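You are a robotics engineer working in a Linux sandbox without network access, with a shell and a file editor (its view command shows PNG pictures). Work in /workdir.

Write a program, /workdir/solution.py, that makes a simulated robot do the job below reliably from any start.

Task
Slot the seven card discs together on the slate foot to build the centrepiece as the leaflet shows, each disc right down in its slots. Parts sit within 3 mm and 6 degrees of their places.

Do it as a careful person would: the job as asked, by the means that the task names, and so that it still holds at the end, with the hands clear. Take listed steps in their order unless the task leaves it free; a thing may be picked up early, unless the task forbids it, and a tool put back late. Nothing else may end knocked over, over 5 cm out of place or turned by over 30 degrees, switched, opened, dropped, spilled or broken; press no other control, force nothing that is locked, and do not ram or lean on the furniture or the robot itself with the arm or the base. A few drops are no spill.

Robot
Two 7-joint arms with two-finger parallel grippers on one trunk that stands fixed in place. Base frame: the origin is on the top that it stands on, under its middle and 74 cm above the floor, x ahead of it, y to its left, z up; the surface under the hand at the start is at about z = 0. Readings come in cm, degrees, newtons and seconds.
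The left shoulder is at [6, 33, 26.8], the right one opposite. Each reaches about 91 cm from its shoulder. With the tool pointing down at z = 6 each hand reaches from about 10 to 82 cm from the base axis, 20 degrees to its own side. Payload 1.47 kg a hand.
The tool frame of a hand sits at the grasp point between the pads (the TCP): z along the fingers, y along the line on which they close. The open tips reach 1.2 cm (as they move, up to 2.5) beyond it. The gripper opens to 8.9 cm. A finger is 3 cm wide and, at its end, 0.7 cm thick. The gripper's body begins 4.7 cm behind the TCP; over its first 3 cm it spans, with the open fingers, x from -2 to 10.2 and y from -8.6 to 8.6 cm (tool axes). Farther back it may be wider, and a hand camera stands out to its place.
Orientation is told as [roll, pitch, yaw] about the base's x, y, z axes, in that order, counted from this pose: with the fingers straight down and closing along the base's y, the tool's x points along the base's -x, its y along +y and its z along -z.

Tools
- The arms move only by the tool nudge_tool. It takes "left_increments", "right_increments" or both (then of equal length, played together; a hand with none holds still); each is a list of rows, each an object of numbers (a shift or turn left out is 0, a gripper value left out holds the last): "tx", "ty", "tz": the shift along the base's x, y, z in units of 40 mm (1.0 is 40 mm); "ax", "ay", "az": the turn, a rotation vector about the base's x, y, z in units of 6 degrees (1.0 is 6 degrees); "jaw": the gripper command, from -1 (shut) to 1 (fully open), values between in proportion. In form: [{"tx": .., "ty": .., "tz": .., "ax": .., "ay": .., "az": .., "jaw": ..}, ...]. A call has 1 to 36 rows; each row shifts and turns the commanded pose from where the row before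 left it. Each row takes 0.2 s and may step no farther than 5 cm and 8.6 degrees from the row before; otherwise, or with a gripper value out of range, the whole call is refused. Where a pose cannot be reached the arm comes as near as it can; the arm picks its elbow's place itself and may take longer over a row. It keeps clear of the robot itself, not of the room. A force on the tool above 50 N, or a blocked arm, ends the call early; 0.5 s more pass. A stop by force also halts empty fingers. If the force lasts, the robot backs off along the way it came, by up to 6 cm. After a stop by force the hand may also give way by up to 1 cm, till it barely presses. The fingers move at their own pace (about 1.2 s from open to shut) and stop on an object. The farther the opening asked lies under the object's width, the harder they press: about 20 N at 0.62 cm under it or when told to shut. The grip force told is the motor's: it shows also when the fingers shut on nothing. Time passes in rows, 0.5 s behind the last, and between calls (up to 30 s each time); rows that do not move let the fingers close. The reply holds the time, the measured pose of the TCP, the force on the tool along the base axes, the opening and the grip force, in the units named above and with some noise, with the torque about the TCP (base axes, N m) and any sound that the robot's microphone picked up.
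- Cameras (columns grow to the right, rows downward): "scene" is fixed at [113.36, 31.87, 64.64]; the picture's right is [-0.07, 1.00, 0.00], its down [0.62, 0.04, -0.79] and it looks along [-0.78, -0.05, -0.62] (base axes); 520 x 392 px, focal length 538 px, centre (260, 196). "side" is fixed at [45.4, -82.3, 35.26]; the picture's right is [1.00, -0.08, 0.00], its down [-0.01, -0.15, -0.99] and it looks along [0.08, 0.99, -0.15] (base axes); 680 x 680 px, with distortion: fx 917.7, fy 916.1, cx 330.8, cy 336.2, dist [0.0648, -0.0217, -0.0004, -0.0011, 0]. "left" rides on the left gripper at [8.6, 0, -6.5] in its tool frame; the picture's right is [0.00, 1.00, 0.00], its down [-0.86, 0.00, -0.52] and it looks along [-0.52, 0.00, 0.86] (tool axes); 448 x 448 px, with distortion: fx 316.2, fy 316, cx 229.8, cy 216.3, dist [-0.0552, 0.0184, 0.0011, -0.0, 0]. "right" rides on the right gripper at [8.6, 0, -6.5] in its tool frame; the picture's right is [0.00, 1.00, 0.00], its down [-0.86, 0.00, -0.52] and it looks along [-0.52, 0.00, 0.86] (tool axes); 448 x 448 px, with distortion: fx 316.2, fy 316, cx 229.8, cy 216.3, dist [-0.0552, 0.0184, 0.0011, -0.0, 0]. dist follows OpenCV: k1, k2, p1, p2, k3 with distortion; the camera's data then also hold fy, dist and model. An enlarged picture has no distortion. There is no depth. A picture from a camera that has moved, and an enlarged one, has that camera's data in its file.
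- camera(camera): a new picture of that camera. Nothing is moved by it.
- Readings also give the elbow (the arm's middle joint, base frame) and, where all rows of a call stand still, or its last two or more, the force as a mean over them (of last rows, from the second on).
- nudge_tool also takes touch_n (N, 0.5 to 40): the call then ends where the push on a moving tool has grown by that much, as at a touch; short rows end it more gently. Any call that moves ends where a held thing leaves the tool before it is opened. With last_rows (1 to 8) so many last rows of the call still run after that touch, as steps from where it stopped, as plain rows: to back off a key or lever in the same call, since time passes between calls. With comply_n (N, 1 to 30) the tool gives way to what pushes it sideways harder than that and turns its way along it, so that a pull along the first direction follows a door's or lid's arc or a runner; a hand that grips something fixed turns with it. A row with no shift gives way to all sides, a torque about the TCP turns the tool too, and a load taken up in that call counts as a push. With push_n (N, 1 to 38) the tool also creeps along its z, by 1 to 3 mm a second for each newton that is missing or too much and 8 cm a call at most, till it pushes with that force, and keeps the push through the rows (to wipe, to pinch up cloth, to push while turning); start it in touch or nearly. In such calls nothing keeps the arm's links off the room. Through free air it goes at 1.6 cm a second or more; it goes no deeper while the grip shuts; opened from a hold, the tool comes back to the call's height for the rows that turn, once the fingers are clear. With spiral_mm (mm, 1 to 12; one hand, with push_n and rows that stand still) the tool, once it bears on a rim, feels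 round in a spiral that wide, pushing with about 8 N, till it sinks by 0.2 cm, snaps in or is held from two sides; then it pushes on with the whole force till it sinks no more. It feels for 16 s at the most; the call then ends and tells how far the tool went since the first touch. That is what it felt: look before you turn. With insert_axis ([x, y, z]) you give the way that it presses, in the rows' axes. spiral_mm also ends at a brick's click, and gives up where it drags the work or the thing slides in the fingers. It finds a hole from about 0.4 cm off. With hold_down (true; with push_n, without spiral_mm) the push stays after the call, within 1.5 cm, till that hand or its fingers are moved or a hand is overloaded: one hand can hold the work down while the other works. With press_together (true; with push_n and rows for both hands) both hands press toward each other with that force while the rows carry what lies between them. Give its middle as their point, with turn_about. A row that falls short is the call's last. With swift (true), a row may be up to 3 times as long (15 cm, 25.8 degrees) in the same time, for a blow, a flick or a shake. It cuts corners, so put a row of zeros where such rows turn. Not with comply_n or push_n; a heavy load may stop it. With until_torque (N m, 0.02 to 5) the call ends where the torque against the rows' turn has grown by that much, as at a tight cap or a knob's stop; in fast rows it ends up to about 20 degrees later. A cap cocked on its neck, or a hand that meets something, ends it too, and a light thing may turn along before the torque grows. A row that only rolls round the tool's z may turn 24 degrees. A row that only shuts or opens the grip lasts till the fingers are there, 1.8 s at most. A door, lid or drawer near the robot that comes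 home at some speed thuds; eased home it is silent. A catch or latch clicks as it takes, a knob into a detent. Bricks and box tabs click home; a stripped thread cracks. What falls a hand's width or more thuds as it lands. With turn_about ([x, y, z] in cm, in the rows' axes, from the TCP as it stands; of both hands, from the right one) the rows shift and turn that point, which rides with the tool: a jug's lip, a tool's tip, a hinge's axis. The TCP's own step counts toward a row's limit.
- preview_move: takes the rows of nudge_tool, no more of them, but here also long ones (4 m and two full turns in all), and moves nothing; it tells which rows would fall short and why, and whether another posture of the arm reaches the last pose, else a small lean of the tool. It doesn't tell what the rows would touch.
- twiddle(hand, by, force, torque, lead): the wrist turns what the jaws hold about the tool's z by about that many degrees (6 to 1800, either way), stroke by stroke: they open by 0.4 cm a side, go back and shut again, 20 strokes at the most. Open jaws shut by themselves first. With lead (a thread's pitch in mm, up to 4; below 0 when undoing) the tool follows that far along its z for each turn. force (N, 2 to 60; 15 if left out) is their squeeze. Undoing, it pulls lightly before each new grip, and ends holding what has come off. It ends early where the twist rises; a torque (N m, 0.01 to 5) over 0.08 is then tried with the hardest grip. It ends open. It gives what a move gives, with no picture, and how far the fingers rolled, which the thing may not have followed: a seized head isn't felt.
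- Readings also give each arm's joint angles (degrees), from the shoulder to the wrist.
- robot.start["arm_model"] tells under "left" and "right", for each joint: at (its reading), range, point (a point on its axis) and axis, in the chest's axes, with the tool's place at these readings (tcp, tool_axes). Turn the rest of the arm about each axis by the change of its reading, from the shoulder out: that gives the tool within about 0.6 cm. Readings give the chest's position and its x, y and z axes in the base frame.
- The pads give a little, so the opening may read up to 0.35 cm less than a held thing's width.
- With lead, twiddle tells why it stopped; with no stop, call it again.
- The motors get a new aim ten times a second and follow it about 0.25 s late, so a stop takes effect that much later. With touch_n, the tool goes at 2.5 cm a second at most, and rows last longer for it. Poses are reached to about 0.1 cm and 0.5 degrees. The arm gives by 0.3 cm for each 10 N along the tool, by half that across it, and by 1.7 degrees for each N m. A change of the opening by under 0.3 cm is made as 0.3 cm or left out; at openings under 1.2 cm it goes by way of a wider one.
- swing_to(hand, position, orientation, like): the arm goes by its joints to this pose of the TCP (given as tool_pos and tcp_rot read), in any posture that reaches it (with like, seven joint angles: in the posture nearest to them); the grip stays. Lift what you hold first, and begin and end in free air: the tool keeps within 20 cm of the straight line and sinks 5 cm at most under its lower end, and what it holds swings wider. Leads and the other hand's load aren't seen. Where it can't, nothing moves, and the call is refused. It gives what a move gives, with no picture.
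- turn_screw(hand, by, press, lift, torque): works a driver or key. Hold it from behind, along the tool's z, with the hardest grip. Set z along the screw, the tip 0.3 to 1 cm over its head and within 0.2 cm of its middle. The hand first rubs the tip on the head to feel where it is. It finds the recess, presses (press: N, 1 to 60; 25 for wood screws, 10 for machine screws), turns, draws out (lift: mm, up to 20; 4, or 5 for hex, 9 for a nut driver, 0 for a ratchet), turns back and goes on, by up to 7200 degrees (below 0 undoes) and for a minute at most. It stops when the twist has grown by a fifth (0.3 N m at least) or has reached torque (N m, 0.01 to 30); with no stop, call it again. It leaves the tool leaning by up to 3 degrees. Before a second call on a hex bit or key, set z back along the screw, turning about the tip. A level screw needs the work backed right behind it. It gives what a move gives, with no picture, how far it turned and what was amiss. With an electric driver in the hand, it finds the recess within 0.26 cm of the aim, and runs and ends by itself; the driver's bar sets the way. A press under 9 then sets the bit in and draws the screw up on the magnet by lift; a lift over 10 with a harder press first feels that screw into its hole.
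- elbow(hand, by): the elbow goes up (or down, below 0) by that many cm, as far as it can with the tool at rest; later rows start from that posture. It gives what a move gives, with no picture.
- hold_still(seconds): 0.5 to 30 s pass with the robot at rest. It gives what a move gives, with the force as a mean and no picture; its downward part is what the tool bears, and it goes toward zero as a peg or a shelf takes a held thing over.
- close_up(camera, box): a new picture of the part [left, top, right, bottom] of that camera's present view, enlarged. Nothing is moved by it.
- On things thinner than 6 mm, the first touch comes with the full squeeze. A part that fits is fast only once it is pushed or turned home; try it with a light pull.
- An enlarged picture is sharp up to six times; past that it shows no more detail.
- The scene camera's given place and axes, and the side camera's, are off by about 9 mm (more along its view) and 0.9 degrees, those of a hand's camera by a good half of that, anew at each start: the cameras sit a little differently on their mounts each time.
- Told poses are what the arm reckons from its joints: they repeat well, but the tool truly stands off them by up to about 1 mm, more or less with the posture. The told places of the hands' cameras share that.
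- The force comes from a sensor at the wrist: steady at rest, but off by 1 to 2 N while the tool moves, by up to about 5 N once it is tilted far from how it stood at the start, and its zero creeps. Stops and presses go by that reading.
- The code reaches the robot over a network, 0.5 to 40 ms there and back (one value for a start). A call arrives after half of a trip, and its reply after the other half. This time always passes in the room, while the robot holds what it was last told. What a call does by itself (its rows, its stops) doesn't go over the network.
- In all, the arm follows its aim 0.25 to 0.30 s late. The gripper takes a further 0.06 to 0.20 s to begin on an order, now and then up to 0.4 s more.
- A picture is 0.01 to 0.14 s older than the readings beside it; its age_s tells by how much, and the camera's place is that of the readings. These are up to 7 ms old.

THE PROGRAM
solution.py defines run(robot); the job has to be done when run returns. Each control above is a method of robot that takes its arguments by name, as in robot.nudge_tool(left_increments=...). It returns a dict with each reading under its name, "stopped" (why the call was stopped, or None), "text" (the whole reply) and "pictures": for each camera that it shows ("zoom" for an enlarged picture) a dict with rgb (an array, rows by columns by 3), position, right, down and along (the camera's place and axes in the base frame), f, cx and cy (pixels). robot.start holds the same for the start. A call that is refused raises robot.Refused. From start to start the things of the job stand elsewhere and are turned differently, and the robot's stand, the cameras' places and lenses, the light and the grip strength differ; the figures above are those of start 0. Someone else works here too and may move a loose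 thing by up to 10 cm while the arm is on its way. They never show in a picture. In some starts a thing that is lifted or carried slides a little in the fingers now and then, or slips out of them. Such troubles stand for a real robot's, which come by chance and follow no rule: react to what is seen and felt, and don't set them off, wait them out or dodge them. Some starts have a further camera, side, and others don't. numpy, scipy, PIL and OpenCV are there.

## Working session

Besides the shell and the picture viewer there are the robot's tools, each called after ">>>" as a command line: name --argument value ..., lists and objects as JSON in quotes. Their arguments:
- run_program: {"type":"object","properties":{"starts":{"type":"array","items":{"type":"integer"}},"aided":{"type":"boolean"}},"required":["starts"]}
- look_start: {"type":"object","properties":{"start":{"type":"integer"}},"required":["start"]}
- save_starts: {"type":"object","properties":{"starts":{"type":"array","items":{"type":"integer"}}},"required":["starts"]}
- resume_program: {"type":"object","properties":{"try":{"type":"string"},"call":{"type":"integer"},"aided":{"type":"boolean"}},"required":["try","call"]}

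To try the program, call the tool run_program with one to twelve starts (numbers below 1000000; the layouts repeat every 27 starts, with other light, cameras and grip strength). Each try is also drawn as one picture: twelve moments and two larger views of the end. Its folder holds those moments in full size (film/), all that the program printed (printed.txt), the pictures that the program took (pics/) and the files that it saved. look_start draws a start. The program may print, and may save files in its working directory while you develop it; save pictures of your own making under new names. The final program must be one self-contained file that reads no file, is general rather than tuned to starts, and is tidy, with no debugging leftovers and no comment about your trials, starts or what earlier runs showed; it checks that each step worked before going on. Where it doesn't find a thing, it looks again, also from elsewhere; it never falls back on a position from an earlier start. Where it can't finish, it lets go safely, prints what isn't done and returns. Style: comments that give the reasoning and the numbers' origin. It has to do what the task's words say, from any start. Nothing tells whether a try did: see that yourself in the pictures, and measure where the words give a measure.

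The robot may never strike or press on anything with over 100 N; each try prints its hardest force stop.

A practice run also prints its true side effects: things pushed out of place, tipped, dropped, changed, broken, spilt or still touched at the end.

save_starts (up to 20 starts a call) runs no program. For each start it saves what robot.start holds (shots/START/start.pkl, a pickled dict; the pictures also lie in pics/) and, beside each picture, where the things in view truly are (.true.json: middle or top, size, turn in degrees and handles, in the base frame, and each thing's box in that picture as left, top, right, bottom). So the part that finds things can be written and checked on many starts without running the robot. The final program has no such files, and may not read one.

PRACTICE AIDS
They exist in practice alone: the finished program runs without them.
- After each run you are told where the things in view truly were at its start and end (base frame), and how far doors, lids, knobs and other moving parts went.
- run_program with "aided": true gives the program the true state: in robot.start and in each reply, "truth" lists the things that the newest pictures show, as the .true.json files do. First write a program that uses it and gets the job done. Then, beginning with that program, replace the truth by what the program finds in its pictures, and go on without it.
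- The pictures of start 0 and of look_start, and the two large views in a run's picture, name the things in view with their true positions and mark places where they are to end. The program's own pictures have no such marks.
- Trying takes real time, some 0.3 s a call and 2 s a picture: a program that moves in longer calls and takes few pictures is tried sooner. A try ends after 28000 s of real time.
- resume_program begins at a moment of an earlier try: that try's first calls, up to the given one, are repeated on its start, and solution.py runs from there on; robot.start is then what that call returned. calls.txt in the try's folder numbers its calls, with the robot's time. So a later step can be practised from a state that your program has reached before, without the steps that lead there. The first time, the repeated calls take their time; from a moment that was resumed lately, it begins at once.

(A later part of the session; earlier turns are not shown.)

```bash
cd /workdir && cat src/a_head.py src/b_shapes.py src/c_arm.py
```

```text
"""Build the slotted-disc centrepiece on its slate foot.

Lengths are in cm, angles in degrees, poses are 4x4 matrices in the robot's base frame.
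"""
import contextlib
import heapq
import itertools
import math
from collections import namedtuple

import cv2
import numpy as np
from scipy.optimize import least_squares, linear_sum_assignment
from scipy.spatial import ConvexHull, HalfspaceIntersection
from scipy.spatial.distance import cdist
from scipy.spatial.transform import Rotation

HANDS = ("left", "right")
RANDOM = np.random.default_rng(0)


class Trouble(Exception):
    """A step that did not work out."""


class NoWay(Trouble):
    """An arm cannot get to where it is wanted."""


class Bump(Trouble):
    """An arm has met something where the way should have been clear."""


class Missing(Trouble):
    """A thing is not where it was last seen."""

    def __init__(self, thing):
        super().__init__(f"the {thing.name} is not where it was")
        self.thing = thing


class Astray(Trouble):
    """A disc is neither in its rack, nor in the fingers, nor in its seat."""

    def __init__(self, disc, near, how):
        super().__init__(f"a {disc.colour} disc {how}")
        self.disc, self.near = disc, near


# ---------------------------------------------------------------- poses

def pose(x=0.0, y=0.0, z=0.0, yaw=0.0, spin=0.0, lean=0.0):
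    """A shift, then turns about z (yaw), the new x (lean) and the new y (spin)."""
    T = np.eye(4)
    T[:3, :3] = Rotation.from_euler("ZXY", [yaw, lean, spin], degrees=True).as_matrix()
    T[:3, 3] = x, y, z
    return T


def angles(T):
    """The yaw, spin and lean of a pose."""
    yaw, lean, spin = Rotation.from_matrix(T[:3, :3]).as_euler("ZXY", degrees=True)
    return yaw, spin, lean


def twist(v):
    """The pose for a shift v[:3] and a rotation vector v[3:]."""
    T = np.eye(4)
    T[:3, :3] = cv2.Rodrigues(np.radians(np.asarray(v[3:], float)))[0]
    T[:3, 3] = v[:3]
    return T


def rotvec(R):
    return Rotation.from_matrix(R[:3, :3]).as_rotvec(degrees=True)


def apart(A, B):
    """By how many degrees two poses are turned against each other."""
    return np.linalg.norm(rotvec(A @ inv(B)))


def inv(T):
    return np.linalg.inv(T)


def carry(T, points):
    return np.asarray(points, float) @ T[:3, :3].T + T[:3, 3]


def unit(v):
    return v / np.maximum(np.linalg.norm(v, axis=-1, keepdims=True), 1e-12)


def wrap(angle, period=360.0):
    return (angle + period / 2) % period - period / 2


DOWN = np.diag([-1.0, 1.0, -1.0, 1.0])      # the tool's axes at roll = pitch = yaw = 0


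# ---------------------------------------------------------------- the parts' shapes

# Sizes of the kit, measured in enlarged pictures.
RADIUS, THICK = 3.5, 0.25       # a disc; the foot's two brass fins are halves of one
HALF_SPAN = 2.0                 # a slot's distance from the disc's upright middle line
ROOTS = {HALF_SPAN: 1.8, 0.0: 2.2}      # how far from the disc's level middle line a slot ends, by its place
SLOT_HALF = 0.15
FLARE_HALF, FLARE_DEPTH = 0.30, 0.33
FOOT_RADIUS, FOOT_TOP = 6.0, 2.0
RACK_WIDTH, RACK_TOP, RACK_PITCH, RACK_END = 7.0, 1.6, 5.5, 2.0
RACK_DISC_Z = 4.2               # height of a disc's middle while it stands in a rack


class Plate:
    """An outline in the x-z plane, anticlockwise, made thick along y."""

    def __init__(self, outline, thick, spacing=0.12):
        self.half = thick / 2
        a = np.array(outline, float)
        step = np.roll(a, -1, 0) - a
        ahead = np.insert(unit(step), 1, 0, axis=1)
        across = np.array([0.0, 1.0, 0.0])
        outward = np.cross(across, ahead)
        edges = []              # point, direction, the two faces that meet there, whether they form a corner
        for i, (x, z) in enumerate(a):
            count = max(1, round(math.hypot(*step[i]) / spacing))
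            for s, side in itertools.product((np.arange(count) + 0.5) / count, (-1, 1)):
                point = x + s * step[i, 0], side * self.half, z + s * step[i, 1]
                edges.append((point, ahead[i], side * across, outward[i], True))
            count = max(2, round(thick / spacing))
            for s in (np.arange(count) + 1.0) / (count + 1) - 0.5:
                edges.append(((x, s * thick, z), across, outward[i - 1], outward[i], outward[i - 1] @ outward[i] < 0.9))
        self.points, self.directions, self.face_a, self.face_b, self.sharp = (np.array(e) for e in zip(*edges))
        self.low, self.high = np.insert(a.min(0), 1, -self.half), np.insert(a.max(0), 1, self.half)
        self.cell = np.ptp(a, axis=0).max() / 700
        self.solid = np.zeros((702, 702), np.uint8)
        cv2.fillPoly(self.solid, [np.rint((a - a.min(0)) / self.cell).astype(np.int32)], 1)
        self.solid = cv2.erode(self.solid, np.ones((3, 3)))

    def hides(self, eye, points):
        """Which points lie behind this plate as seen from the eye (all in the plate's frame)."""
        ray = points - eye
        ray[np.abs(ray) < 1e-9] = 1e-9
        ends = (self.low + 0.005 - eye) / ray, (self.high - 0.005 - eye) / ray
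        enter = np.maximum(np.minimum(*ends).max(1), 0)
        leave = np.minimum(np.maximum(*ends).min(1), 1 - 0.03 / np.linalg.norm(ray, axis=1))
        hidden = enter < leave
        t = np.linspace(enter[hidden], leave[hidden], 9)
        at = np.rint((eye + t[..., None] * ray[hidden] - self.low) / self.cell).astype(int)
        hidden[hidden] = self.solid[at[..., 2], at[..., 0]].any(0)
        return hidden

    def showing(self, eye):
        """Which edge points lie on an outline or on a corner that faces the eye."""
        a, b = (np.sum((eye - self.points) * face, 1) > 0 for face in (self.face_a, self.face_b))
        return (a != b) | (a & self.sharp)


def rim(x):
    """Height of a disc's rim above its middle at x."""
    return math.sqrt(RADIUS ** 2 - x * x)


def half_outline(slots):
    """The upper half of a disc, from right to left, with a flared slot at each x in slots."""
    def arc(x0, x1):
        a0, a1 = math.acos(x0 / RADIUS), math.acos(x1 / RADIUS)
        return [(RADIUS * math.cos(a), RADIUS * math.sin(a)) for a in np.linspace(a0, a1, 2 + int((a1 - a0) / 0.04))]

    points, start = [], RADIUS
    for x in sorted(slots, reverse=True):
        neck = rim(x) - FLARE_DEPTH
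        walls = []
        for side in (1, -1):
            wall = [(x + side * SLOT_HALF, ROOTS[abs(x)]), (x + side * SLOT_HALF, neck)]
            # The flare widens until it meets the rim, or else goes on straight up to it.
            flare = np.linspace(wall[1], (x + side * FLARE_HALF, rim(x)), 60)
            end_x, end_z = flare[np.hypot(*flare.T) < RADIUS][-1]
            if rim(end_x) - end_z > 0.02:
                wall.append((end_x, end_z))
            walls.append(wall + [(end_x, rim(end_x))])
        points += arc(start, walls[0][-1][0])[:-1] + walls[0][::-1] + walls[1][:-1]
        start = walls[1][-1][0]
    return points + arc(start, -RADIUS)


def disc_plate(top_slots):
    lower = [(-x, -z) for x, z in half_outline((-HALF_SPAN, HALF_SPAN))]
    return Plate(half_outline(top_slots)[:-1] + lower[:-1], THICK)


def box_plate(x0, x1, z0, z1, thick, spacing=0.3):
    return Plate([(x0, z0), (x1, z0), (x1, z1), (x0, z1)], thick, spacing)


def round_plate(radius, thick, spacing):
    a = np.linspace(0, 2 * math.pi, round(2 * math.pi * radius / spacing), endpoint=False)
    return Plate(radius * np.c_[np.cos(a), np.sin(a)], thick, spacing)


PAIR = (-HALF_SPAN, HALF_SPAN)
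DISC = {"pink": disc_plate(PAIR), "grey": disc_plate(PAIR), "green": disc_plate((0.0,)), "gold": disc_plate(())}
FIN = Plate(half_outline(PAIR), THICK)
BLANK = round_plate(RADIUS, THICK, 0.14)        # a disc without slots, for when its spin is not known
SLATE = round_plate(FOOT_RADIUS, FOOT_TOP, 0.6)

LEVELS = ("pink", "pink", "grey", "grey", "green", "green", "gold")      # the leaflet's order
LEAFLET_WIDTH, LEAFLET_TOP = 42.0, 26.5
LEAFLET_FRONT, LEAFLET_RIDGE, LEAFLET_BACK = -9.65, 3.75, 9.65          # along its y; it faces -y


def seats():
    """Where the discs belong, in the foot's frame: each level across the last, root on root."""
    found, z = [], FOOT_TOP
    for level in range(3):
        z += 2 * ROOTS[HALF_SPAN]
        found += [pose(z=z, yaw=90 * (level + 1)) @ pose(y=side) for side in PAIR]
    return found + [pose(z=z + ROOTS[0] + ROOTS[HALF_SPAN])]


def symmetries(colour):
    """The turns that leave a disc as it was; pink and grey ones are slotted alike above and below."""
    flips = [pose(), pose(yaw=180)]
    return flips + [flip @ pose(spin=180) for flip in flips if colour in ("pink", "grey")]


# A solid is a pose with half sizes: three for a box, or radius and half thickness for a cylinder along y.
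DISC_SOLID = (RADIUS, THICK / 2)


def upright(x, y, radius, height):
    """A cylinder that stands on the table."""
    return pose(x, y, height / 2, lean=90), (radius, height / 2)


def grown(solids, margin):
    return [(T, np.add(half, margin)) for T, half in solids]


def distance(points, solids):
    """How far points lie from the nearest solid; below 0 inside one."""
    found = np.full(points.shape[:-1], np.inf)
    for T, half in solids:
        offsets = np.abs((points - T[:3, 3]) @ T[:3, :3])
        if len(half) == 2:
            offsets = np.stack([np.hypot(offsets[..., 0], offsets[..., 2]), offsets[..., 1]], axis=-1)
        beyond = offsets - half
        found = np.minimum(found, np.linalg.norm(np.maximum(beyond, 0), axis=-1) + np.minimum(beyond.max(-1), 0))
    return found


def ring(radius, count, y=0.0):
    """Points on a circle about y."""
    a = np.arange(count) * 2 * math.pi / count
    return np.c_[radius * np.sin(a), np.full(count, y), radius * np.cos(a)]


def corners(solids):
    """Points that span the solids."""
    signs = np.array(list(itertools.product((-1, 1), repeat=3)))
    return np.vstack([carry(T, signs * half if len(half) == 3 else np.vstack([ring(half[0], 20, y) for y in (-half[1], half[1])]))
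                      for T, half in solids])


class Part:
    """A plate that belongs to a thing."""

    def __init__(self, plate, place, colour=None):
        self.plate, self.place, self.colour = plate, place, colour


class Thing:
    """Something that stands on the table; T is its pose, or None while that is not known."""

    def __init__(self, name, parts, bodies=(), screens=()):
        self.name, self.parts, self.T = name, parts, None
        self.bodies = bodies        # (place, half sizes, paint) of the solids that are no discs
        self.screens = list(screens)    # parts that hide others, but whose own edges are too faint or unsure to go by

    def laid_out(self, T=None):
        return [(part.plate, (self.T if T is None else T) @ part.place) for part in self.parts]

    def plates(self, without=None):
        return [(part.plate, self.T @ part.place) for part in self.parts + self.screens if part is not without]

    def discs(self):
        return [part for part in self.parts + self.screens if part.colour]

    def remove(self, disc):
        self.parts, self.screens = ([part for part in parts if part is not disc] for parts in (self.parts, self.screens))

    def painted_solids(self, T=None, without=None):
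        own = [*self.bodies, *((disc.place, DISC_SOLID, disc.colour) for disc in self.discs() if disc is not without)]
        return [((self.T if T is None else T) @ place, half, paint) for place, half, paint in own]

    def solids(self, T=None, without=None):
        return [solid[:2] for solid in self.painted_solids(T, without)]

    def outline(self):
        """Boxes round the parts whose edges are fitted."""
        return [(T @ pose(*(plate.high + plate.low) / 2), (plate.high - plate.low) / 2) for plate, T in self.laid_out()]

    def top(self):
        return corners(self.solids())[:, 2].max()

    def ledges(self):
        """Poses along its low edges that a disc can lean on, with x pointing outwards."""
        return []


class Tower(Thing):
    """The foot and the discs that are on it so far."""

    least_support = 0.55        # the share of its edges that a picture has to show if it is there

    def __init__(self):
        fins = [Part(FIN, pose(y=side, z=FOOT_TOP)) for side in PAIR]
        slate = Part(SLATE, pose(z=FOOT_TOP / 2, lean=90))
        bodies = [(fin.place, DISC_SOLID, "brass") for fin in fins] + [(slate.place, (FOOT_RADIUS, FOOT_TOP / 2), "slate")]
        super().__init__("foot", fins, bodies, [slate])

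    def ledges(self):
        return [self.T @ pose(yaw=yaw) @ pose(FOOT_RADIUS, 0, FOOT_TOP) for yaw in range(0, 360, 20)]

    def put_on(self, disc, seat):
        """A new disc only counts as a screen, until it is seen to be seated."""
        disc.place = seat
        self.screens.append(disc)

    def unchecked(self):
        return [part for part in self.screens if part.colour]

    def free_seats(self):
        """The empty seats of the lowest level that has any."""
        empty = [seat for seat in seats() if all(np.linalg.norm((seat - disc.place)[:3, 3]) > 1 for disc in self.discs())]
        return [seat for seat in empty if seat[2, 3] < empty[0][2, 3] + 1]

    def bearers(self, seat):
        """The two parts that a seat rests on."""
        return [part for part in self.parts if part.place[2, 3] < seat[2, 3] - 1][-2:]


class Rack(Thing):
    """A board with a row of grooves, along its y, for the discs."""

    least_support = 0.4         # the board's own edges are faint

    def __init__(self, count):
        self.length = RACK_PITCH * (count - 1) + 2 * RACK_END
        board = Part(box_plate(-RACK_WIDTH / 2, RACK_WIDTH / 2, 0, RACK_TOP, self.length), pose())
        # Until their colours are known the discs are taken as plain ones.
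        discs = [Part(DISC["gold"], pose(y=RACK_PITCH * (i - (count - 1) / 2), z=RACK_DISC_Z), "gold") for i in range(count)]
        super().__init__(f"rack for {count}", [board] + discs,
                         [(pose(z=RACK_TOP / 2), (RACK_WIDTH / 2, self.length / 2, RACK_TOP / 2), "wood")])

    def ledges(self):
        span = self.length / 2 - RACK_END - RACK_PITCH / 2
        half = [pose(RACK_WIDTH / 2, y, RACK_TOP) for y in np.arange(-span, span + 1, RACK_PITCH / 2)]
        half.append(pose(0, self.length / 2, RACK_TOP, 90))
        return [self.T @ pose(yaw=yaw) @ ledge for yaw in (0, 180) for ledge in half]


class Leaflet(Thing):
    """A card folded like a tent."""

    def __init__(self):
        side = [(LEAFLET_FRONT, 0), (LEAFLET_BACK, 0), (LEAFLET_RIDGE, LEAFLET_TOP)]
        # Two panels, each taken 2 cm thicker and larger than it is, as its place is only known roughly.
        panels = [(pose(y=(foot + LEAFLET_RIDGE) / 2, z=LEAFLET_TOP / 2,
                        lean=math.degrees(math.atan2(foot - LEAFLET_RIDGE, LEAFLET_TOP))),
                   (LEAFLET_WIDTH / 2 + 1, 1, math.hypot(foot - LEAFLET_RIDGE, LEAFLET_TOP) / 2 + 1), "paper")
                  for foot in (LEAFLET_FRONT, LEAFLET_BACK)]
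        super().__init__("leaflet", [Part(Plate(side, LEAFLET_WIDTH, 1.0), pose(yaw=90))], panels)


class Stray(Thing):
    """A disc that has got loose; it may lie, lean or stand anyhow."""

    def __init__(self, disc, near, T=None):
        disc.place = pose()
        super().__init__(f"loose {disc.colour} disc", [disc])
        self.near, self.T = near, T     # near: where it was last known to be


def seated(disc, offset):
    """Whether a disc's pose in a seat's frame is within the task's 3 mm and 6 degrees, less what pictures may be off."""
    turned = min(apart(offset, same) for same in symmetries(disc.colour))
    return np.linalg.norm(offset[:3, 3]) < 0.25 and turned < 5


# ---------------------------------------------------------------- the arms' geometry

def balls(a, b, radius, count):
    """Spheres (x, y, z, radius) strung from a to b."""
    return [(*p, radius) for p in np.linspace(a, b, count)]


# Points on the seven joint axes and the TCP, from the shoulder, with all joints at zero
# (robot.start["arm_model"] turned back to zero).  Joints 1, 3, 5, 7 then turn about z and
# the others about y; the left arm is the right one's mirror image.
JOINTS = np.array([[0, 0, 0], [0, 0, 0], [0, 0, 29.3], [5.25, 0, 29.3],
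                   [-2.5, 0, 63.55], [-2.5, 0, 63.55], [-10.1, 0, 73.25]])
TCP_AT_ZERO = pose(-10.1, 0, 88.24, yaw=180)
# Spheres that cover the column and links 1 to 6 in that posture, sized from the arm's outlines in pictures.
LINK_BALLS = [balls((0, 0, -20), (0, 0, -11), 5.0, 3) + [(0, 0, -26.8, 7.0), (-6.5, 0, -23.5, 3.0)],
              [(0, 0, -6.5, 5.2), (0, -2.3, 0, 5.4)],
              balls((0, 7.5, 0), (0, 7.5, 11.3), 5.4, 3) + balls((0, 0, 10), (0, 0, 18), 5.0, 2),
              [(0, 1, 26, 5.0), (5.25, 2.3, 29.3, 5.2)],
              balls((5.25, -6.6, 29.3), (-2.5, -6.6, 37.5), 5.0, 3) + [(-2.5, -5, 44, 4.8)] + balls((-2.5, 0, 40), (-2.5, 0, 47), 4.8, 2),
              [(-2.5, -2.5, 52, 4.3), (-2.5, -5, 57.5, 4.0), (-2.5, -4.8, 63.5, 4.4)],
              balls((-2.5, 0.7, 63.5), (-10.1, 0.7, 63.5), 4.5, 2) + [(-10.1, 0, 69, 4.3)]]
# The same in the tool's frame: gripper body, camera and its stalk, and the box opposite.
PALM_BALLS = (balls((0, -2, -9), (0, 2, -9), 3.8, 2) + [(0, 0, -14, 4.5)]
              + [(9.7, 0, -7.6, 2.3), (6, 0, -10.5, 1.5), (-4.7, 0, -11, 2.5)])
LOAD_BALL = (0, 0, 3.0, 4.2)      # the fingers and a disc, even one that has slid down by 1
# The trunk between the arms, in the base frame: socket, bracket and the mast leaning back.
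TRUNK_BALLS = np.array([(0, 0, 3, 5), (0, 0, 8, 4.5), (5.3, 0, 11.3, 2.8), (-5, 0, 12, 4.5)]
                       + balls((-1, 0, 14), (-16, 0, 80), 2.5, 14))
FULL_OPENING = 8.9


def tip_reach(opening):
    """How far the fingertips lie beyond the TCP: on their 5.5 cm links they go from 1.2 (open) to 2.5."""
    return 1.2 + math.sqrt(5.5 ** 2 - (3.55 - (FULL_OPENING - opening) / 2) ** 2) - 4.2


def hand_balls(opening):
    """Spheres that cover a hand closely, for work between the discs: tips, pads, finger roots, links and palm."""
    tip, pad = tip_reach(opening), opening / 2
    finger = [(x, pad + radius, tip - back, radius)
              for radius, backs, count in ((0.4, (0.4, 1.0), 5), (0.85, (1.9, 2.8), 3), (1.4, (4.4,), 2))
              for back in backs for x in np.linspace(-1, 1, count) * max(1.55 - radius, 0.5)]
    finger += balls((0, pad + 2.4, tip - 6.1), (0, 3.5, -9), 2.0, 3)[:2]
    return np.array(finger + [(x, -y, z, radius) for x, y, z, radius in finger] + PALM_BALLS)


def turn(axis, degrees):
    """Rotation matrices about x, y or z (axis 0, 1, 2) for an array of angles."""
    K = np.cross(np.eye(3), np.eye(3)[axis])
    a = np.radians(degrees)[..., None, None]
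    return np.eye(3) + np.sin(a) * K + (1 - np.cos(a)) * (K @ K)


class Arm:
    """Forward and inverse kinematics of one arm, for many postures at once."""

    def __init__(self, model, chest):
        self.low, self.high = np.array(model["range"]).T
        self.shoulder = np.add(chest, model["point"][0])
        self.mirror = np.sign(model["axis"][0][2])
        self.signs = np.where(np.arange(7) % 2, 1.0, self.mirror)
        self.cover(FULL_OPENING)

    def cover(self, opening):
        """Lay out the spheres for this opening; the last one takes in the fingers and a disc in them."""
        knuckle = opening / 2 + 2.6
        links = LINK_BALLS + [PALM_BALLS + balls((0, -knuckle, -4.7), (0, knuckle, -4.7), 2.2, 2) + [LOAD_BALL]]
        self.link = np.array([i for i, link in enumerate(links) for _ in link])
        self.local = np.array([(x, y * self.mirror, z, 1) for link in links for x, y, z, _ in link])
        self.radii = np.array([ball[3] for link in links for ball in link])

    def frames(self, q):
        """Poses of the column, links 1 to 6 and the tool: (postures, 8, 4, 4)."""
        q = np.atleast_2d(q) * self.signs
        T = np.tile(pose(*self.shoulder), (len(q), 8, 1, 1))
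        for i in range(7):
            step = np.tile(np.eye(4), (len(q), 1, 1))
            step[:, :3, :3] = turn(1 if i % 2 else 2, q[:, i])
            step[:, :3, 3] = JOINTS[i] - step[:, :3, :3] @ JOINTS[i]
            T[:, i + 1] = T[:, i] @ step
        T[:, 7] = T[:, 7] @ TCP_AT_ZERO
        return T

    def tool(self, q):
        return self.frames(q)[0, 7]

    def centres(self, q):
        """Where the covering spheres are: (postures, spheres, 3)."""
        return np.einsum("nsij,sj->nsi", self.frames(q)[:, self.link, :3], self.local)

    def postures(self, T):
        """All postures that put the tool at T, with joint 7 as the free parameter."""
        q7 = np.arange(-170.0, 170.0, 0.5)
        R6 = (T @ inv(TCP_AT_ZERO))[:3, :3] @ turn(2, -q7)
        wrist = T[:3, 3] - self.shoulder - R6 @ (TCP_AT_ZERO[:3, 3] - JOINTS[4])
        upper, fore = JOINTS[3], JOINTS[4] - JOINTS[3]
        with np.errstate(invalid="ignore"):
            # The wrist's distance from the shoulder fixes the elbow's bend.
            cos = (np.sum(wrist ** 2, 1) - upper @ upper - fore @ fore) / (2 * math.hypot(*upper) * math.hypot(*fore))
            q4 = np.degrees(np.arccos(cos) + math.atan2(upper[0], upper[2]) - math.atan2(fore[0], fore[2]))
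            # The line from shoulder to wrist, seen from link 4 and from link 6, gives joints 5 and 6.
            v = turn(1, -q4) @ upper + fore
            w = np.einsum("nji,nj->ni", R6, wrist)
            bend = np.degrees(np.arcsin(-w[:, 1] / v[:, 0]))
        found = []
        for q5 in (bend, wrap(180 - bend)):
            q6 = wrap(np.degrees(np.arctan2(np.cos(np.radians(q5)) * v[:, 0], v[:, 2]) - np.arctan2(w[:, 0], w[:, 2])))
            R3 = R6 @ turn(1, -q6) @ turn(2, -q5) @ turn(1, -q4)
            for s in (1, -1):
                q1 = np.degrees(np.arctan2(s * R3[:, 1, 2], s * R3[:, 0, 2]))
                q2 = s * np.degrees(np.arccos(np.clip(R3[:, 2, 2], -1, 1)))
                q3 = np.degrees(np.arctan2(s * R3[:, 2, 1], -s * R3[:, 2, 0]))
                found.append(np.c_[q1, q2, q3, q4, q5, q6, q7] * self.signs)
        q = np.vstack(found)
        return q[np.all((q > self.low + 3) & (q < self.high - 3), axis=1)]

    def strain(self, q):
        """How awkward postures are: twisted out of the upright plane, stretched, or near a joint's stop.

        A hand that is folded back meets the forearm from about -50 degrees of joint 6 on.
        """
        twisted = np.abs(q[:, 2]) / 15 + np.abs(wrap(q[:, 4], 180)) / 15 + 3 * (np.abs(q[:, 4]) > 90)
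        stretched = np.maximum(50 - q[:, 3], 0) ** 2 / 150 + np.maximum(-15 - q[:, 5], 0) ** 2 / 15
        cramped = np.sum(np.maximum(30 - np.minimum(q - self.low, self.high - q), 0) ** 2, 1) / 150
        return twisted + stretched + cramped + np.maximum(np.abs(q[:, 6]) - 90, 0) ** 2 / 1000
```

```bash
cd /workdir && cat src/d_fit.py src/e_plan.py
```

```text
# ---------------------------------------------------------------- fitting shapes to pictures

class View:
    """A picture, freed of lens distortion, with its camera (x right, y down, z along the view)."""

    def __init__(self, picture):
        self.f, self.centre = picture["f"], np.array([picture["cx"], picture["cy"]])
        self.rgb = np.ascontiguousarray(picture["rgb"], np.uint8)
        if "dist" in picture:
            lens = [np.array([[self.f, 0, self.centre[0] - 0.5], [0, fy, self.centre[1] - 0.5], [0, 0, 1]])
                    for fy in (picture["fy"], self.f)]
            self.rgb = cv2.undistort(self.rgb, lens[0], np.array(picture["dist"], float), None, lens[1])
        self.size = np.array(self.rgb.shape[1::-1])
        self.camera = np.eye(4)
        self.camera[:3, :3] = Rotation.from_matrix(np.c_[picture["right"], picture["down"], picture["along"]]).as_matrix()
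        self.camera[:3, 3] = picture["position"]
        self.in_front = []          # (plate, pose) of things that only hide others, like the fingers
        # The square root evens out edges in shadow and in light.
        self.smooth = cv2.GaussianBlur(16 * np.sqrt(self.rgb.astype(np.float32) + 12), (0, 0), 0.9)
        self.slopes = [cv2.Sobel(self.smooth, cv2.CV_32F, dx, 1 - dx, scale=1 / 8) for dx in (1, 0)]
        self.steepness = np.sqrt(np.sum(self.slopes[0] ** 2 + self.slopes[1] ** 2, 2)) + 1e-6
        self.grain = max(0.4, float(np.median(self.steepness)))     # most pixels lie on no edge

    def project(self, points):
        q = carry(inv(self.camera), points)
        return self.centre - 0.5 + self.f * q[..., :2] / np.maximum(q[..., 2:], 1e-3)

    def rays(self, pixels):
        return unit(np.c_[(pixels + 0.5 - self.centre) / self.f, np.ones(len(pixels))] @ self.camera[:3, :3].T)

    def inside(self, pixels, margin=3):
        return np.all((pixels >= margin) & (pixels < self.size - 1 - margin), axis=-1)

    def shadow(self, points):
        """The mask of the pixels that a convex body with these corners covers."""
        mask = np.zeros(self.rgb.shape[:2], np.uint8)
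        points = points[carry(inv(self.camera), points)[:, 2] > 1]
        if len(points):
            cv2.fillConvexPoly(mask, cv2.convexHull(np.rint(self.project(points)).astype(np.int32)), 1)
        return mask

    def blank(self, spheres, solids):
        """Note which pixels are open: those off the border that show no finger and none of the robot's spheres and solids."""
        self.open = np.pad(np.ones(self.size[::-1] - 2, np.uint8), 1)
        depths = carry(inv(self.camera), spheres[:, :3])[:, 2]
        for pixel, depth, radius in zip(self.project(spheres[:, :3]), depths, spheres[:, 3]):
            if depth > radius + 1:
                cv2.circle(self.open, np.rint(pixel).astype(int), round(self.f * radius / depth), 0, -1)
        for points in [carry(T, plate.points) for plate, T in self.in_front] + [corners([solid]) for solid in solids]:
            self.open &= 1 - self.shadow(points)

    def pixels_per_cm(self, point):
        return self.f / np.linalg.norm(point - self.camera[:3, 3])

    def edges(self, plate, T, others=()):
        """Points of a plate's edges that show here (plate's frame), and their normals in the picture."""
        eye = self.camera[:3, 3]
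        index = np.flatnonzero(plate.showing(carry(inv(T), eye)))
        index = index[self.inside(self.project(carry(T, plate.points[index])))]
        for other, where in [(plate, T), *others, *self.in_front]:
            index = index[~other.hides(carry(inv(where), eye), carry(inv(where) @ T, plate.points[index]))]
        points = plate.points[index]
        along = self.project(carry(T, points + 0.01 * plate.directions[index])) - self.project(carry(T, points))
        # An edge that points at the camera shrinks to nothing and has no normal.
        long_enough = np.linalg.norm(along, axis=1) > 0.002 * self.pixels_per_cm(T[:3, 3])
        return points[long_enough], unit(along[long_enough])[:, ::-1] * [1, -1]

    def certainty(self, steepness):
        """0 for a change of colour that grain could make, rising to 1 for a clear edge."""
        return np.clip((steepness - 1.6 * self.grain) / (2 + 2 * self.grain), 0, 1)

    def nearest_edge(self, pixels, normals, reach):
        """Distance along each normal to the likeliest edge, and that edge's certainty."""
        if not len(pixels):
            return np.zeros(0), np.zeros(0)
        grid = (pixels[:, None, None] + np.arange(-reach - 2, reach + 3)[:, None, None] * normals[:, None, None]
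                + np.arange(-1, 2)[:, None] * (normals[:, ::-1] * [1, -1])[:, None, None]).astype(np.float32)
        colours = cv2.remap(self.smooth, grid.reshape(len(pixels), -1, 2), None, cv2.INTER_LINEAR,
                            borderMode=cv2.BORDER_REPLICATE).reshape(*grid.shape[:3], 3).mean(2)
        g = np.linalg.norm(colours[:, 2:] - colours[:, :-2], axis=2) / 2
        before, here, after = g[:, :-2], g[:, 1:-1], g[:, 2:]
        offsets = np.arange(-reach, reach + 1) + 0.5 * (before - after) / np.minimum(before - 2 * here + after, -1e-6)
        weight = np.where((here >= before) & (here > after), self.certainty(here), 0)
        best = np.argmax(weight * np.exp(-1.5 * np.minimum(np.abs(offsets) / reach, 3) ** 2), axis=1)
        rows = np.arange(len(pixels))
        return np.where(weight[rows, best] > 0, offsets[rows, best], 0), weight[rows, best]

    def edge_maps(self, tolerance):
        """For eight directions, how much of such an edge lies within so many pixels."""
        size = 2 * int(tolerance / 2) + 1
        maps = []
        for a in np.arange(8) * math.pi / 8:
            g = np.linalg.norm(self.slopes[0] * math.cos(a) + self.slopes[1] * math.sin(a), axis=2)
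            g = cv2.dilate(cv2.blur(self.certainty(g) * (g / self.steepness) ** 8, (3, 3)), np.ones((size, size)))
            maps.append(cv2.GaussianBlur(g, (0, 0), max(0.5, tolerance / 2)))
        return np.array(maps)


class Fit:
    """Lays a model on pictures.

    layout(x) gives the model as a list of (plate, pose) for parameters x that are within about
    `spread` of zero.  `others` only hide parts of it.  cameras(x), if given, moves the views too.
    """

    def __init__(self, views, layout, spread, others=(), cameras=None):
        self.views, self.layout, self.others, self.cameras = views, layout, list(others), cameras
        self.spread = np.array(spread, float)
        self.x = np.zeros(len(spread))

    def parts(self, x):
        if self.cameras:
            for view, camera in zip(self.views, self.cameras(x)):
                view.camera = camera
        return self.layout(x)

    def linearise(self):
        """The model's edge points in all views, and how their pixels move with the parameters."""
        parts = self.parts(self.x)
        groups = [(k, i, *view.edges(plate, T, parts[:i] + parts[i + 1:] + self.others))
                  for k, view in enumerate(self.views) for i, (plate, T) in enumerate(parts)]

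        def pixels(x):
            poses = [T for _, T in self.parts(x)]
            return np.vstack([self.views[k].project(carry(poses[i], points)) for k, i, points, _ in groups])

        moved = np.stack([pixels(self.x + d) for d in np.diag(self.spread / 1000)], axis=-1)
        self.pixels = pixels(self.x)
        self.slope = (moved - self.pixels[..., None]) * 1000
        self.points, self.normals = (np.vstack([g[j] for g in groups]) for j in (2, 3))
        self.view_of, self.part_of = (np.concatenate([np.full(len(g[2]), g[j]) for g in groups]) for j in (0, 1))
        self.across = np.einsum("ni,nij->nj", self.normals, self.slope)

    def search(self, share=1.0, beam=12):
        """Try the whole range of the parameters, coarse to fine, keeping the best few at each scale."""
        self.linearise()
        if len(self.pixels) < 10:
            return self
        some = slice(None, None, 1 + len(self.pixels) // 400)
        pixels, slope, view_of = self.pixels[some], self.slope[some] * share, self.view_of[some]
        direction = np.rint(np.arctan2(*self.normals[some].T[::-1]) * 8 / math.pi).astype(int) % 8
        # Step along the combinations of parameters that move the edges independently, each by a like number of pixels.
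        _, gain, axes = np.linalg.svd(self.across * share / math.sqrt(len(self.across)), full_matrices=False)
        gain, reach = np.maximum(gain, 1e-6), np.abs(axes).sum(1)
        step = 1.5
        while np.prod(2 * np.rint(gain * reach / step) + 1) > 30000:
            step *= 2
        tries, counts = np.zeros((1, len(self.x))), np.rint(gain * reach / step)
        while step > 1:
            around = np.array(list(itertools.product(*(np.arange(-c, c + 1) for c in counts)))) * step / gain @ axes
            tries = np.unique((tries[:, None] + around).reshape(-1, len(self.x)).round(6), axis=0)
            tries = tries[np.abs(tries).max(1) <= max(1.15, np.abs(tries).max(1).min())]
            score = np.zeros(len(tries))
            for k, view in enumerate(self.views):
                own, maps = view_of == k, view.edge_maps(1.3 * step)
                for rows in np.array_split(np.arange(len(tries)), 1 + len(tries) // 2000):
                    at = np.clip(pixels[own] + np.moveaxis(slope[own] @ tries[rows].T, -1, 0) + 0.5, 0, view.size - 1).astype(int)
                    score[rows] += maps[direction[own], at[..., 1], at[..., 0]].sum(1)
            tries = tries[np.argsort(-score)[:beam]]
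            step /= 2
            counts = np.minimum(np.rint(gain * reach / step), 1)
        self.x = self.x + tries[0] * share * self.spread
        return self

    def match(self, reach):
        self.linearise()
        self.offsets, self.weights = np.zeros((2, len(self.pixels)))
        for k, view in enumerate(self.views):
            own = self.view_of == k
            self.offsets[own], self.weights[own] = view.nearest_edge(self.pixels[own], self.normals[own], reach)
        self.hits = (self.weights > 0.1) & (np.abs(self.offsets) < 1.3)

    def refine(self, reaches=(5, 4, 3, 2, 2)):
        """Robust least squares on the distances to the nearest edges."""
        for reach in reaches:
            self.match(reach)
            step = np.zeros(len(self.x))
            for _ in range(6):
                # Far misses belong to other edges and count for little.
                w = self.weights / (1 + ((self.across @ step - self.offsets) / (reach / 2.5)) ** 2) ** 2
                normal = (self.across.T * w) @ self.across + np.eye(len(step))
                step = np.linalg.solve(normal, (self.across.T * w) @ self.offsets - self.x / self.spread)
            self.x = self.x + step * self.spread
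        self.match(2)
        return self

    def support(self, part=None, view=None):
        """The share of the showing edge points that lie on an edge of the picture."""
        own = (self.part_of == part if part is not None else True) & (self.view_of == view if view is not None else True)
        own = np.broadcast_to(own, self.weights.shape)
        return np.sum(self.hits & own) / max(own.sum(), 20)

    def least_support(self):
        return min(self.support(view=k) for k in range(len(self.views)))

    def slot_support(self):
        """The same for the slots of a disc; it is low if few of them show."""
        slots = np.hypot(*self.points[:, ::2].T) < RADIUS - 0.08
        return np.sum(self.hits[slots]) / (np.sum(slots) + 6)

    def tally(self):
        """Edge points that are in the pictures, less those that are not: it tells one outline from another."""
        return 2 * self.hits.sum() - len(self.hits)


# ---------------------------------------------------------------- ways through free air

def room(poses, spheres, solids):
    """The least gap to the table and the solids of spheres that ride through the poses."""
    centres = np.array([carry(T, spheres[:, :3]) for T in poses])
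    return np.min(np.minimum(centres[..., 2], distance(centres, solids)) - spheres[:, 3])


def above(T, solids):
    """The lowest pose over T from which a hand with a disc can swing away."""
    hand = np.array([*PALM_BALLS, LOAD_BALL])
    return next(far for far in (pose(z=rise) @ T for rise in itertools.count(3)) if room([far], hand, solids) > 2.8)


def glide(*poses):
    """Poses about 1 cm and 5 degrees apart along straight moves through the given ones."""
    found = []
    for a, b in zip(poses, poses[1:]):
        step = np.r_[b[:3, 3] - a[:3, 3], rotvec(b @ inv(a))]
        for share in np.linspace(0, 1, 2 + int(np.abs(step / (1, 1, 1, 5, 5, 5)).max())):
            found.append(pose(*a[:3, 3]) @ twist(share * step) @ pose(*-a[:3, 3]) @ a)
    return found


def circles(spheres):
    """Points round the outlines of spheres as seen from above."""
    spheres = np.reshape(spheres, (-1, 1, 4))
    return np.reshape(spheres[..., :2] + spheres[..., 3:] * ring(1, 12)[:, ::2], (-1, 2))


def hull(points):
    return points[ConvexHull(points).vertices]


def outside(points, area):
    """How far points lie, as seen from above, beyond the sides of a convex area."""
    return (points[..., :2] @ area.equations[:, :2].T + area.equations[:, 2]).max(-1)


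def shrunk(points, margin, inner):
    """The corners of the convex area round the points, drawn in by a margin; `inner` stays inside it."""
    return HalfspaceIntersection(ConvexHull(points).equations + (0, 0, margin), inner).intersections


# A hand swings to `far`, comes straight down to `near` and goes on to `work`.
Stroke = namedtuple("Stroke", "cost work near far at_work at_far", defaults=[np.inf] + 5 * [None])


class Planner:
    """Picks postures for one arm, and ways between them, that keep clear of all that is known."""

    def __init__(self, arm, solids, spheres, area, floor, comfort, failed):
        self.arm, self.solids, self.spheres, self.area, self.floor = arm, solids, spheres, area, floor
        self.comfort = comfort      # a swing that passes closer than this to anything costs more
        self.failed = failed        # poses at which this hand's work has come to nothing
        self.top = corners(solids)[:, 2].max() if solids else 0.0

    def clearance(self, q, at_work=False):
        """Each posture's least gap to the table, the things, the other arm, the trunk and itself.

        A hand at work is left to a closer check against the table and the things.
        """
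        arm = self.arm
        centres = arm.centres(q)
        own = (arm.link >= 2) & ~(at_work & (np.arange(len(arm.link)) == len(arm.link) - 1))
        points, radii = centres[:, own], arm.radii[own]
        gaps = points[..., 2] - self.floor * (arm.link[own] >= 4)
        low = points[..., 2] - radii < self.top + 6
        gaps[low] = np.minimum(gaps[low], distance(points[low], self.solids))
        gaps[:, at_work & (arm.link[own] == 7)] = np.inf
        apart = cdist(points.reshape(-1, 3), self.spheres[:, :3]) - self.spheres[:, 3]
        gaps = np.minimum(gaps, apart.min(1).reshape(gaps.shape))
        far, near = arm.link >= 5, arm.link <= 2
        folded = np.linalg.norm(centres[:, far, None] - centres[:, None, near], axis=3) - arm.radii[near]
        return np.minimum((gaps - radii).min(1), (folded.min(2) - arm.radii[far]).min(1))

    def overhang(self, q):
        """How far each posture sticks out of the area that is known to be free of walls; below 0 if it stays inside."""
        return (outside(self.arm.centres(q), self.area) + self.arm.radii)[:, self.arm.link >= 2].max(1)

    def risk(self, q, at_work=False):
        # The robot stops of its own accord where these spheres come within about 1 cm of its other parts.
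        gap, overhang = self.clearance(q, at_work), self.overhang(q)
        tight = np.maximum(5 - gap, 0) ** 2 / 2 + 20 * np.maximum(2.2 - gap, 0)
        return np.where((gap > 1) & (overhang < 0.5), tight + np.maximum(overhang + 3, 0) ** 2 / 2, np.inf)

    def posture(self, T, near=None, at_work=False):
        """The cost of the best posture for a pose of the tool, and that posture."""
        q = self.arm.postures(T)
        if not len(q):
            return np.inf, None
        cost = self.arm.strain(q)
        if near is not None:
            cost = cost + np.abs(q - near).max(1) / 8
        # The least strained ones, and a sample of the rest in case those run into something.
        order = np.argsort(cost)
        some = np.r_[order[:4], order[4::1 + len(q) // 60]]
        cost = cost[some] + self.risk(q[some], at_work)
        return cost.min(), q[some[np.argmin(cost)]]

    def discredit(self, T):
        """What a pose costs for being like those that have failed."""
        return sum(25 * (np.linalg.norm(T - there) < 1.5) + 10 * (np.linalg.norm(T - there) < 8) for there in self.failed)

    def stroke(self, work, opening, solids, standoff=0.0):
        """The way down to a pose among the solids; its last stretch, `standoff` long, runs along the fingers."""
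        near, hand = work @ pose(z=-standoff), hand_balls(opening)
        path = [work, work @ pose(z=-standoff / 2)] + [pose(z=rise) @ near for rise in (0, 1.5, 3, 5, 7, 10, 13)]
        # The parts' places are known to about a millimetre.
        gap = room(path, hand, solids)
        if gap < 0.12:
            return Stroke()
        far = above(near, self.solids)
        cost, at_work = self.posture(work, at_work=True)
        more, at_far = self.posture(far, near=at_work) if cost < np.inf else (np.inf, None)
        if more < np.inf:
            more += self.risk(np.linspace(at_work, at_far, 6)[1:-1], at_work=True).max() / 2
        return Stroke(cost + more + 30 * max(0.5 - gap, 0) + self.discredit(work), work, near, far, at_work, at_far)

    def swing_cost(self, a, b, margin):
        """The cost of turning all joints evenly from a to b."""
        travel = np.abs(b - a).max()
        q = np.linspace(a, b, 3 + int(travel / 3))
        tool = self.arm.frames(q)[:, 7, :3, 3]
        # swing_to itself refuses to bow out by 20 cm or to sag by 5.
        bow = np.linalg.norm(tool - np.linspace(tool[0], tool[-1], len(q)), axis=1).max()
        if bow > 15 or tool[:, 2].min() < min(tool[0, 2], tool[-1, 2]) - 3.5:
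            return np.inf
        gap, overhang = self.clearance(q), self.overhang(q)
        if gap.min() < margin or overhang.max() > max(overhang[0], 0) + 1:
            return np.inf
        return 1 + travel / 60 + np.sum(np.maximum(self.comfort - gap, 0) ** 2 + np.maximum(overhang + 3, 0) ** 2) / 10

    def stops(self, start, goal, shuffle):
        """Postures that a way may lead through: higher up, and more or less far out from the column."""
        found, column = [], self.arm.shoulder[:2]
        for q, rise, pull in itertools.product((start, goal), (8, 20, 35), (0, 1)):
            T = self.arm.tool(q)
            out = T[:2, 3] - column
            found.append(self.posture(pose(*pull * (36 * unit(out) - out), rise) @ T, near=q)[1])
        found = [q for q in found if q is not None]
        ends = [start, goal] + found
        for _ in range(12 + shuffle):
            a, b = (ends[i] for i in RANDOM.integers(len(ends), size=2))
            found.append(a + (b - a) * RANDOM.uniform(0.3, 0.7) + RANDOM.normal(0, shuffle / 4, 7))
        return [q for q in found if np.all((q > self.arm.low + 3) & (q < self.arm.high - 3))]

    def way(self, start, goal, refused=()):
        """The postures to swing through, by a cheapest-first search that tests swings only when it must."""
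        margin = min(2.0, self.clearance(np.array([start, goal])).min() - 0.3)
        for shuffle in (0, 40, 100):
            nodes = [start, goal] + self.stops(start, goal, shuffle)
            queue, reached = [(0.0, 0.0, True, [0])], set()
            while queue:
                _, cost, tested, path = heapq.heappop(queue)
                here = nodes[path[-1]]
                if path[-1] in reached or (len(path) == 2 and any(np.allclose(here, q, atol=2) for q in refused)):
                    continue
                still = 0 if path[-1] == 1 else 1 + np.abs(goal - here).max() / 60
                if not tested:
                    cost += self.swing_cost(nodes[path[-2]], here, margin)
                    if cost < np.inf:
                        heapq.heappush(queue, (cost + still, cost, True, path))
                elif path[-1] == 1:
                    return [nodes[i] for i in path[1:]]
                else:
                    reached.add(path[-1])
                    for i in set(range(len(nodes))) - reached:
                        least = (2 - (i == 1)) + (np.abs(nodes[i] - here).max() + np.abs(goal - nodes[i]).max()) / 60
                        heapq.heappush(queue, (cost + least, cost, False, path + [i]))
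        raise NoWay("no clear way for the arm")
```

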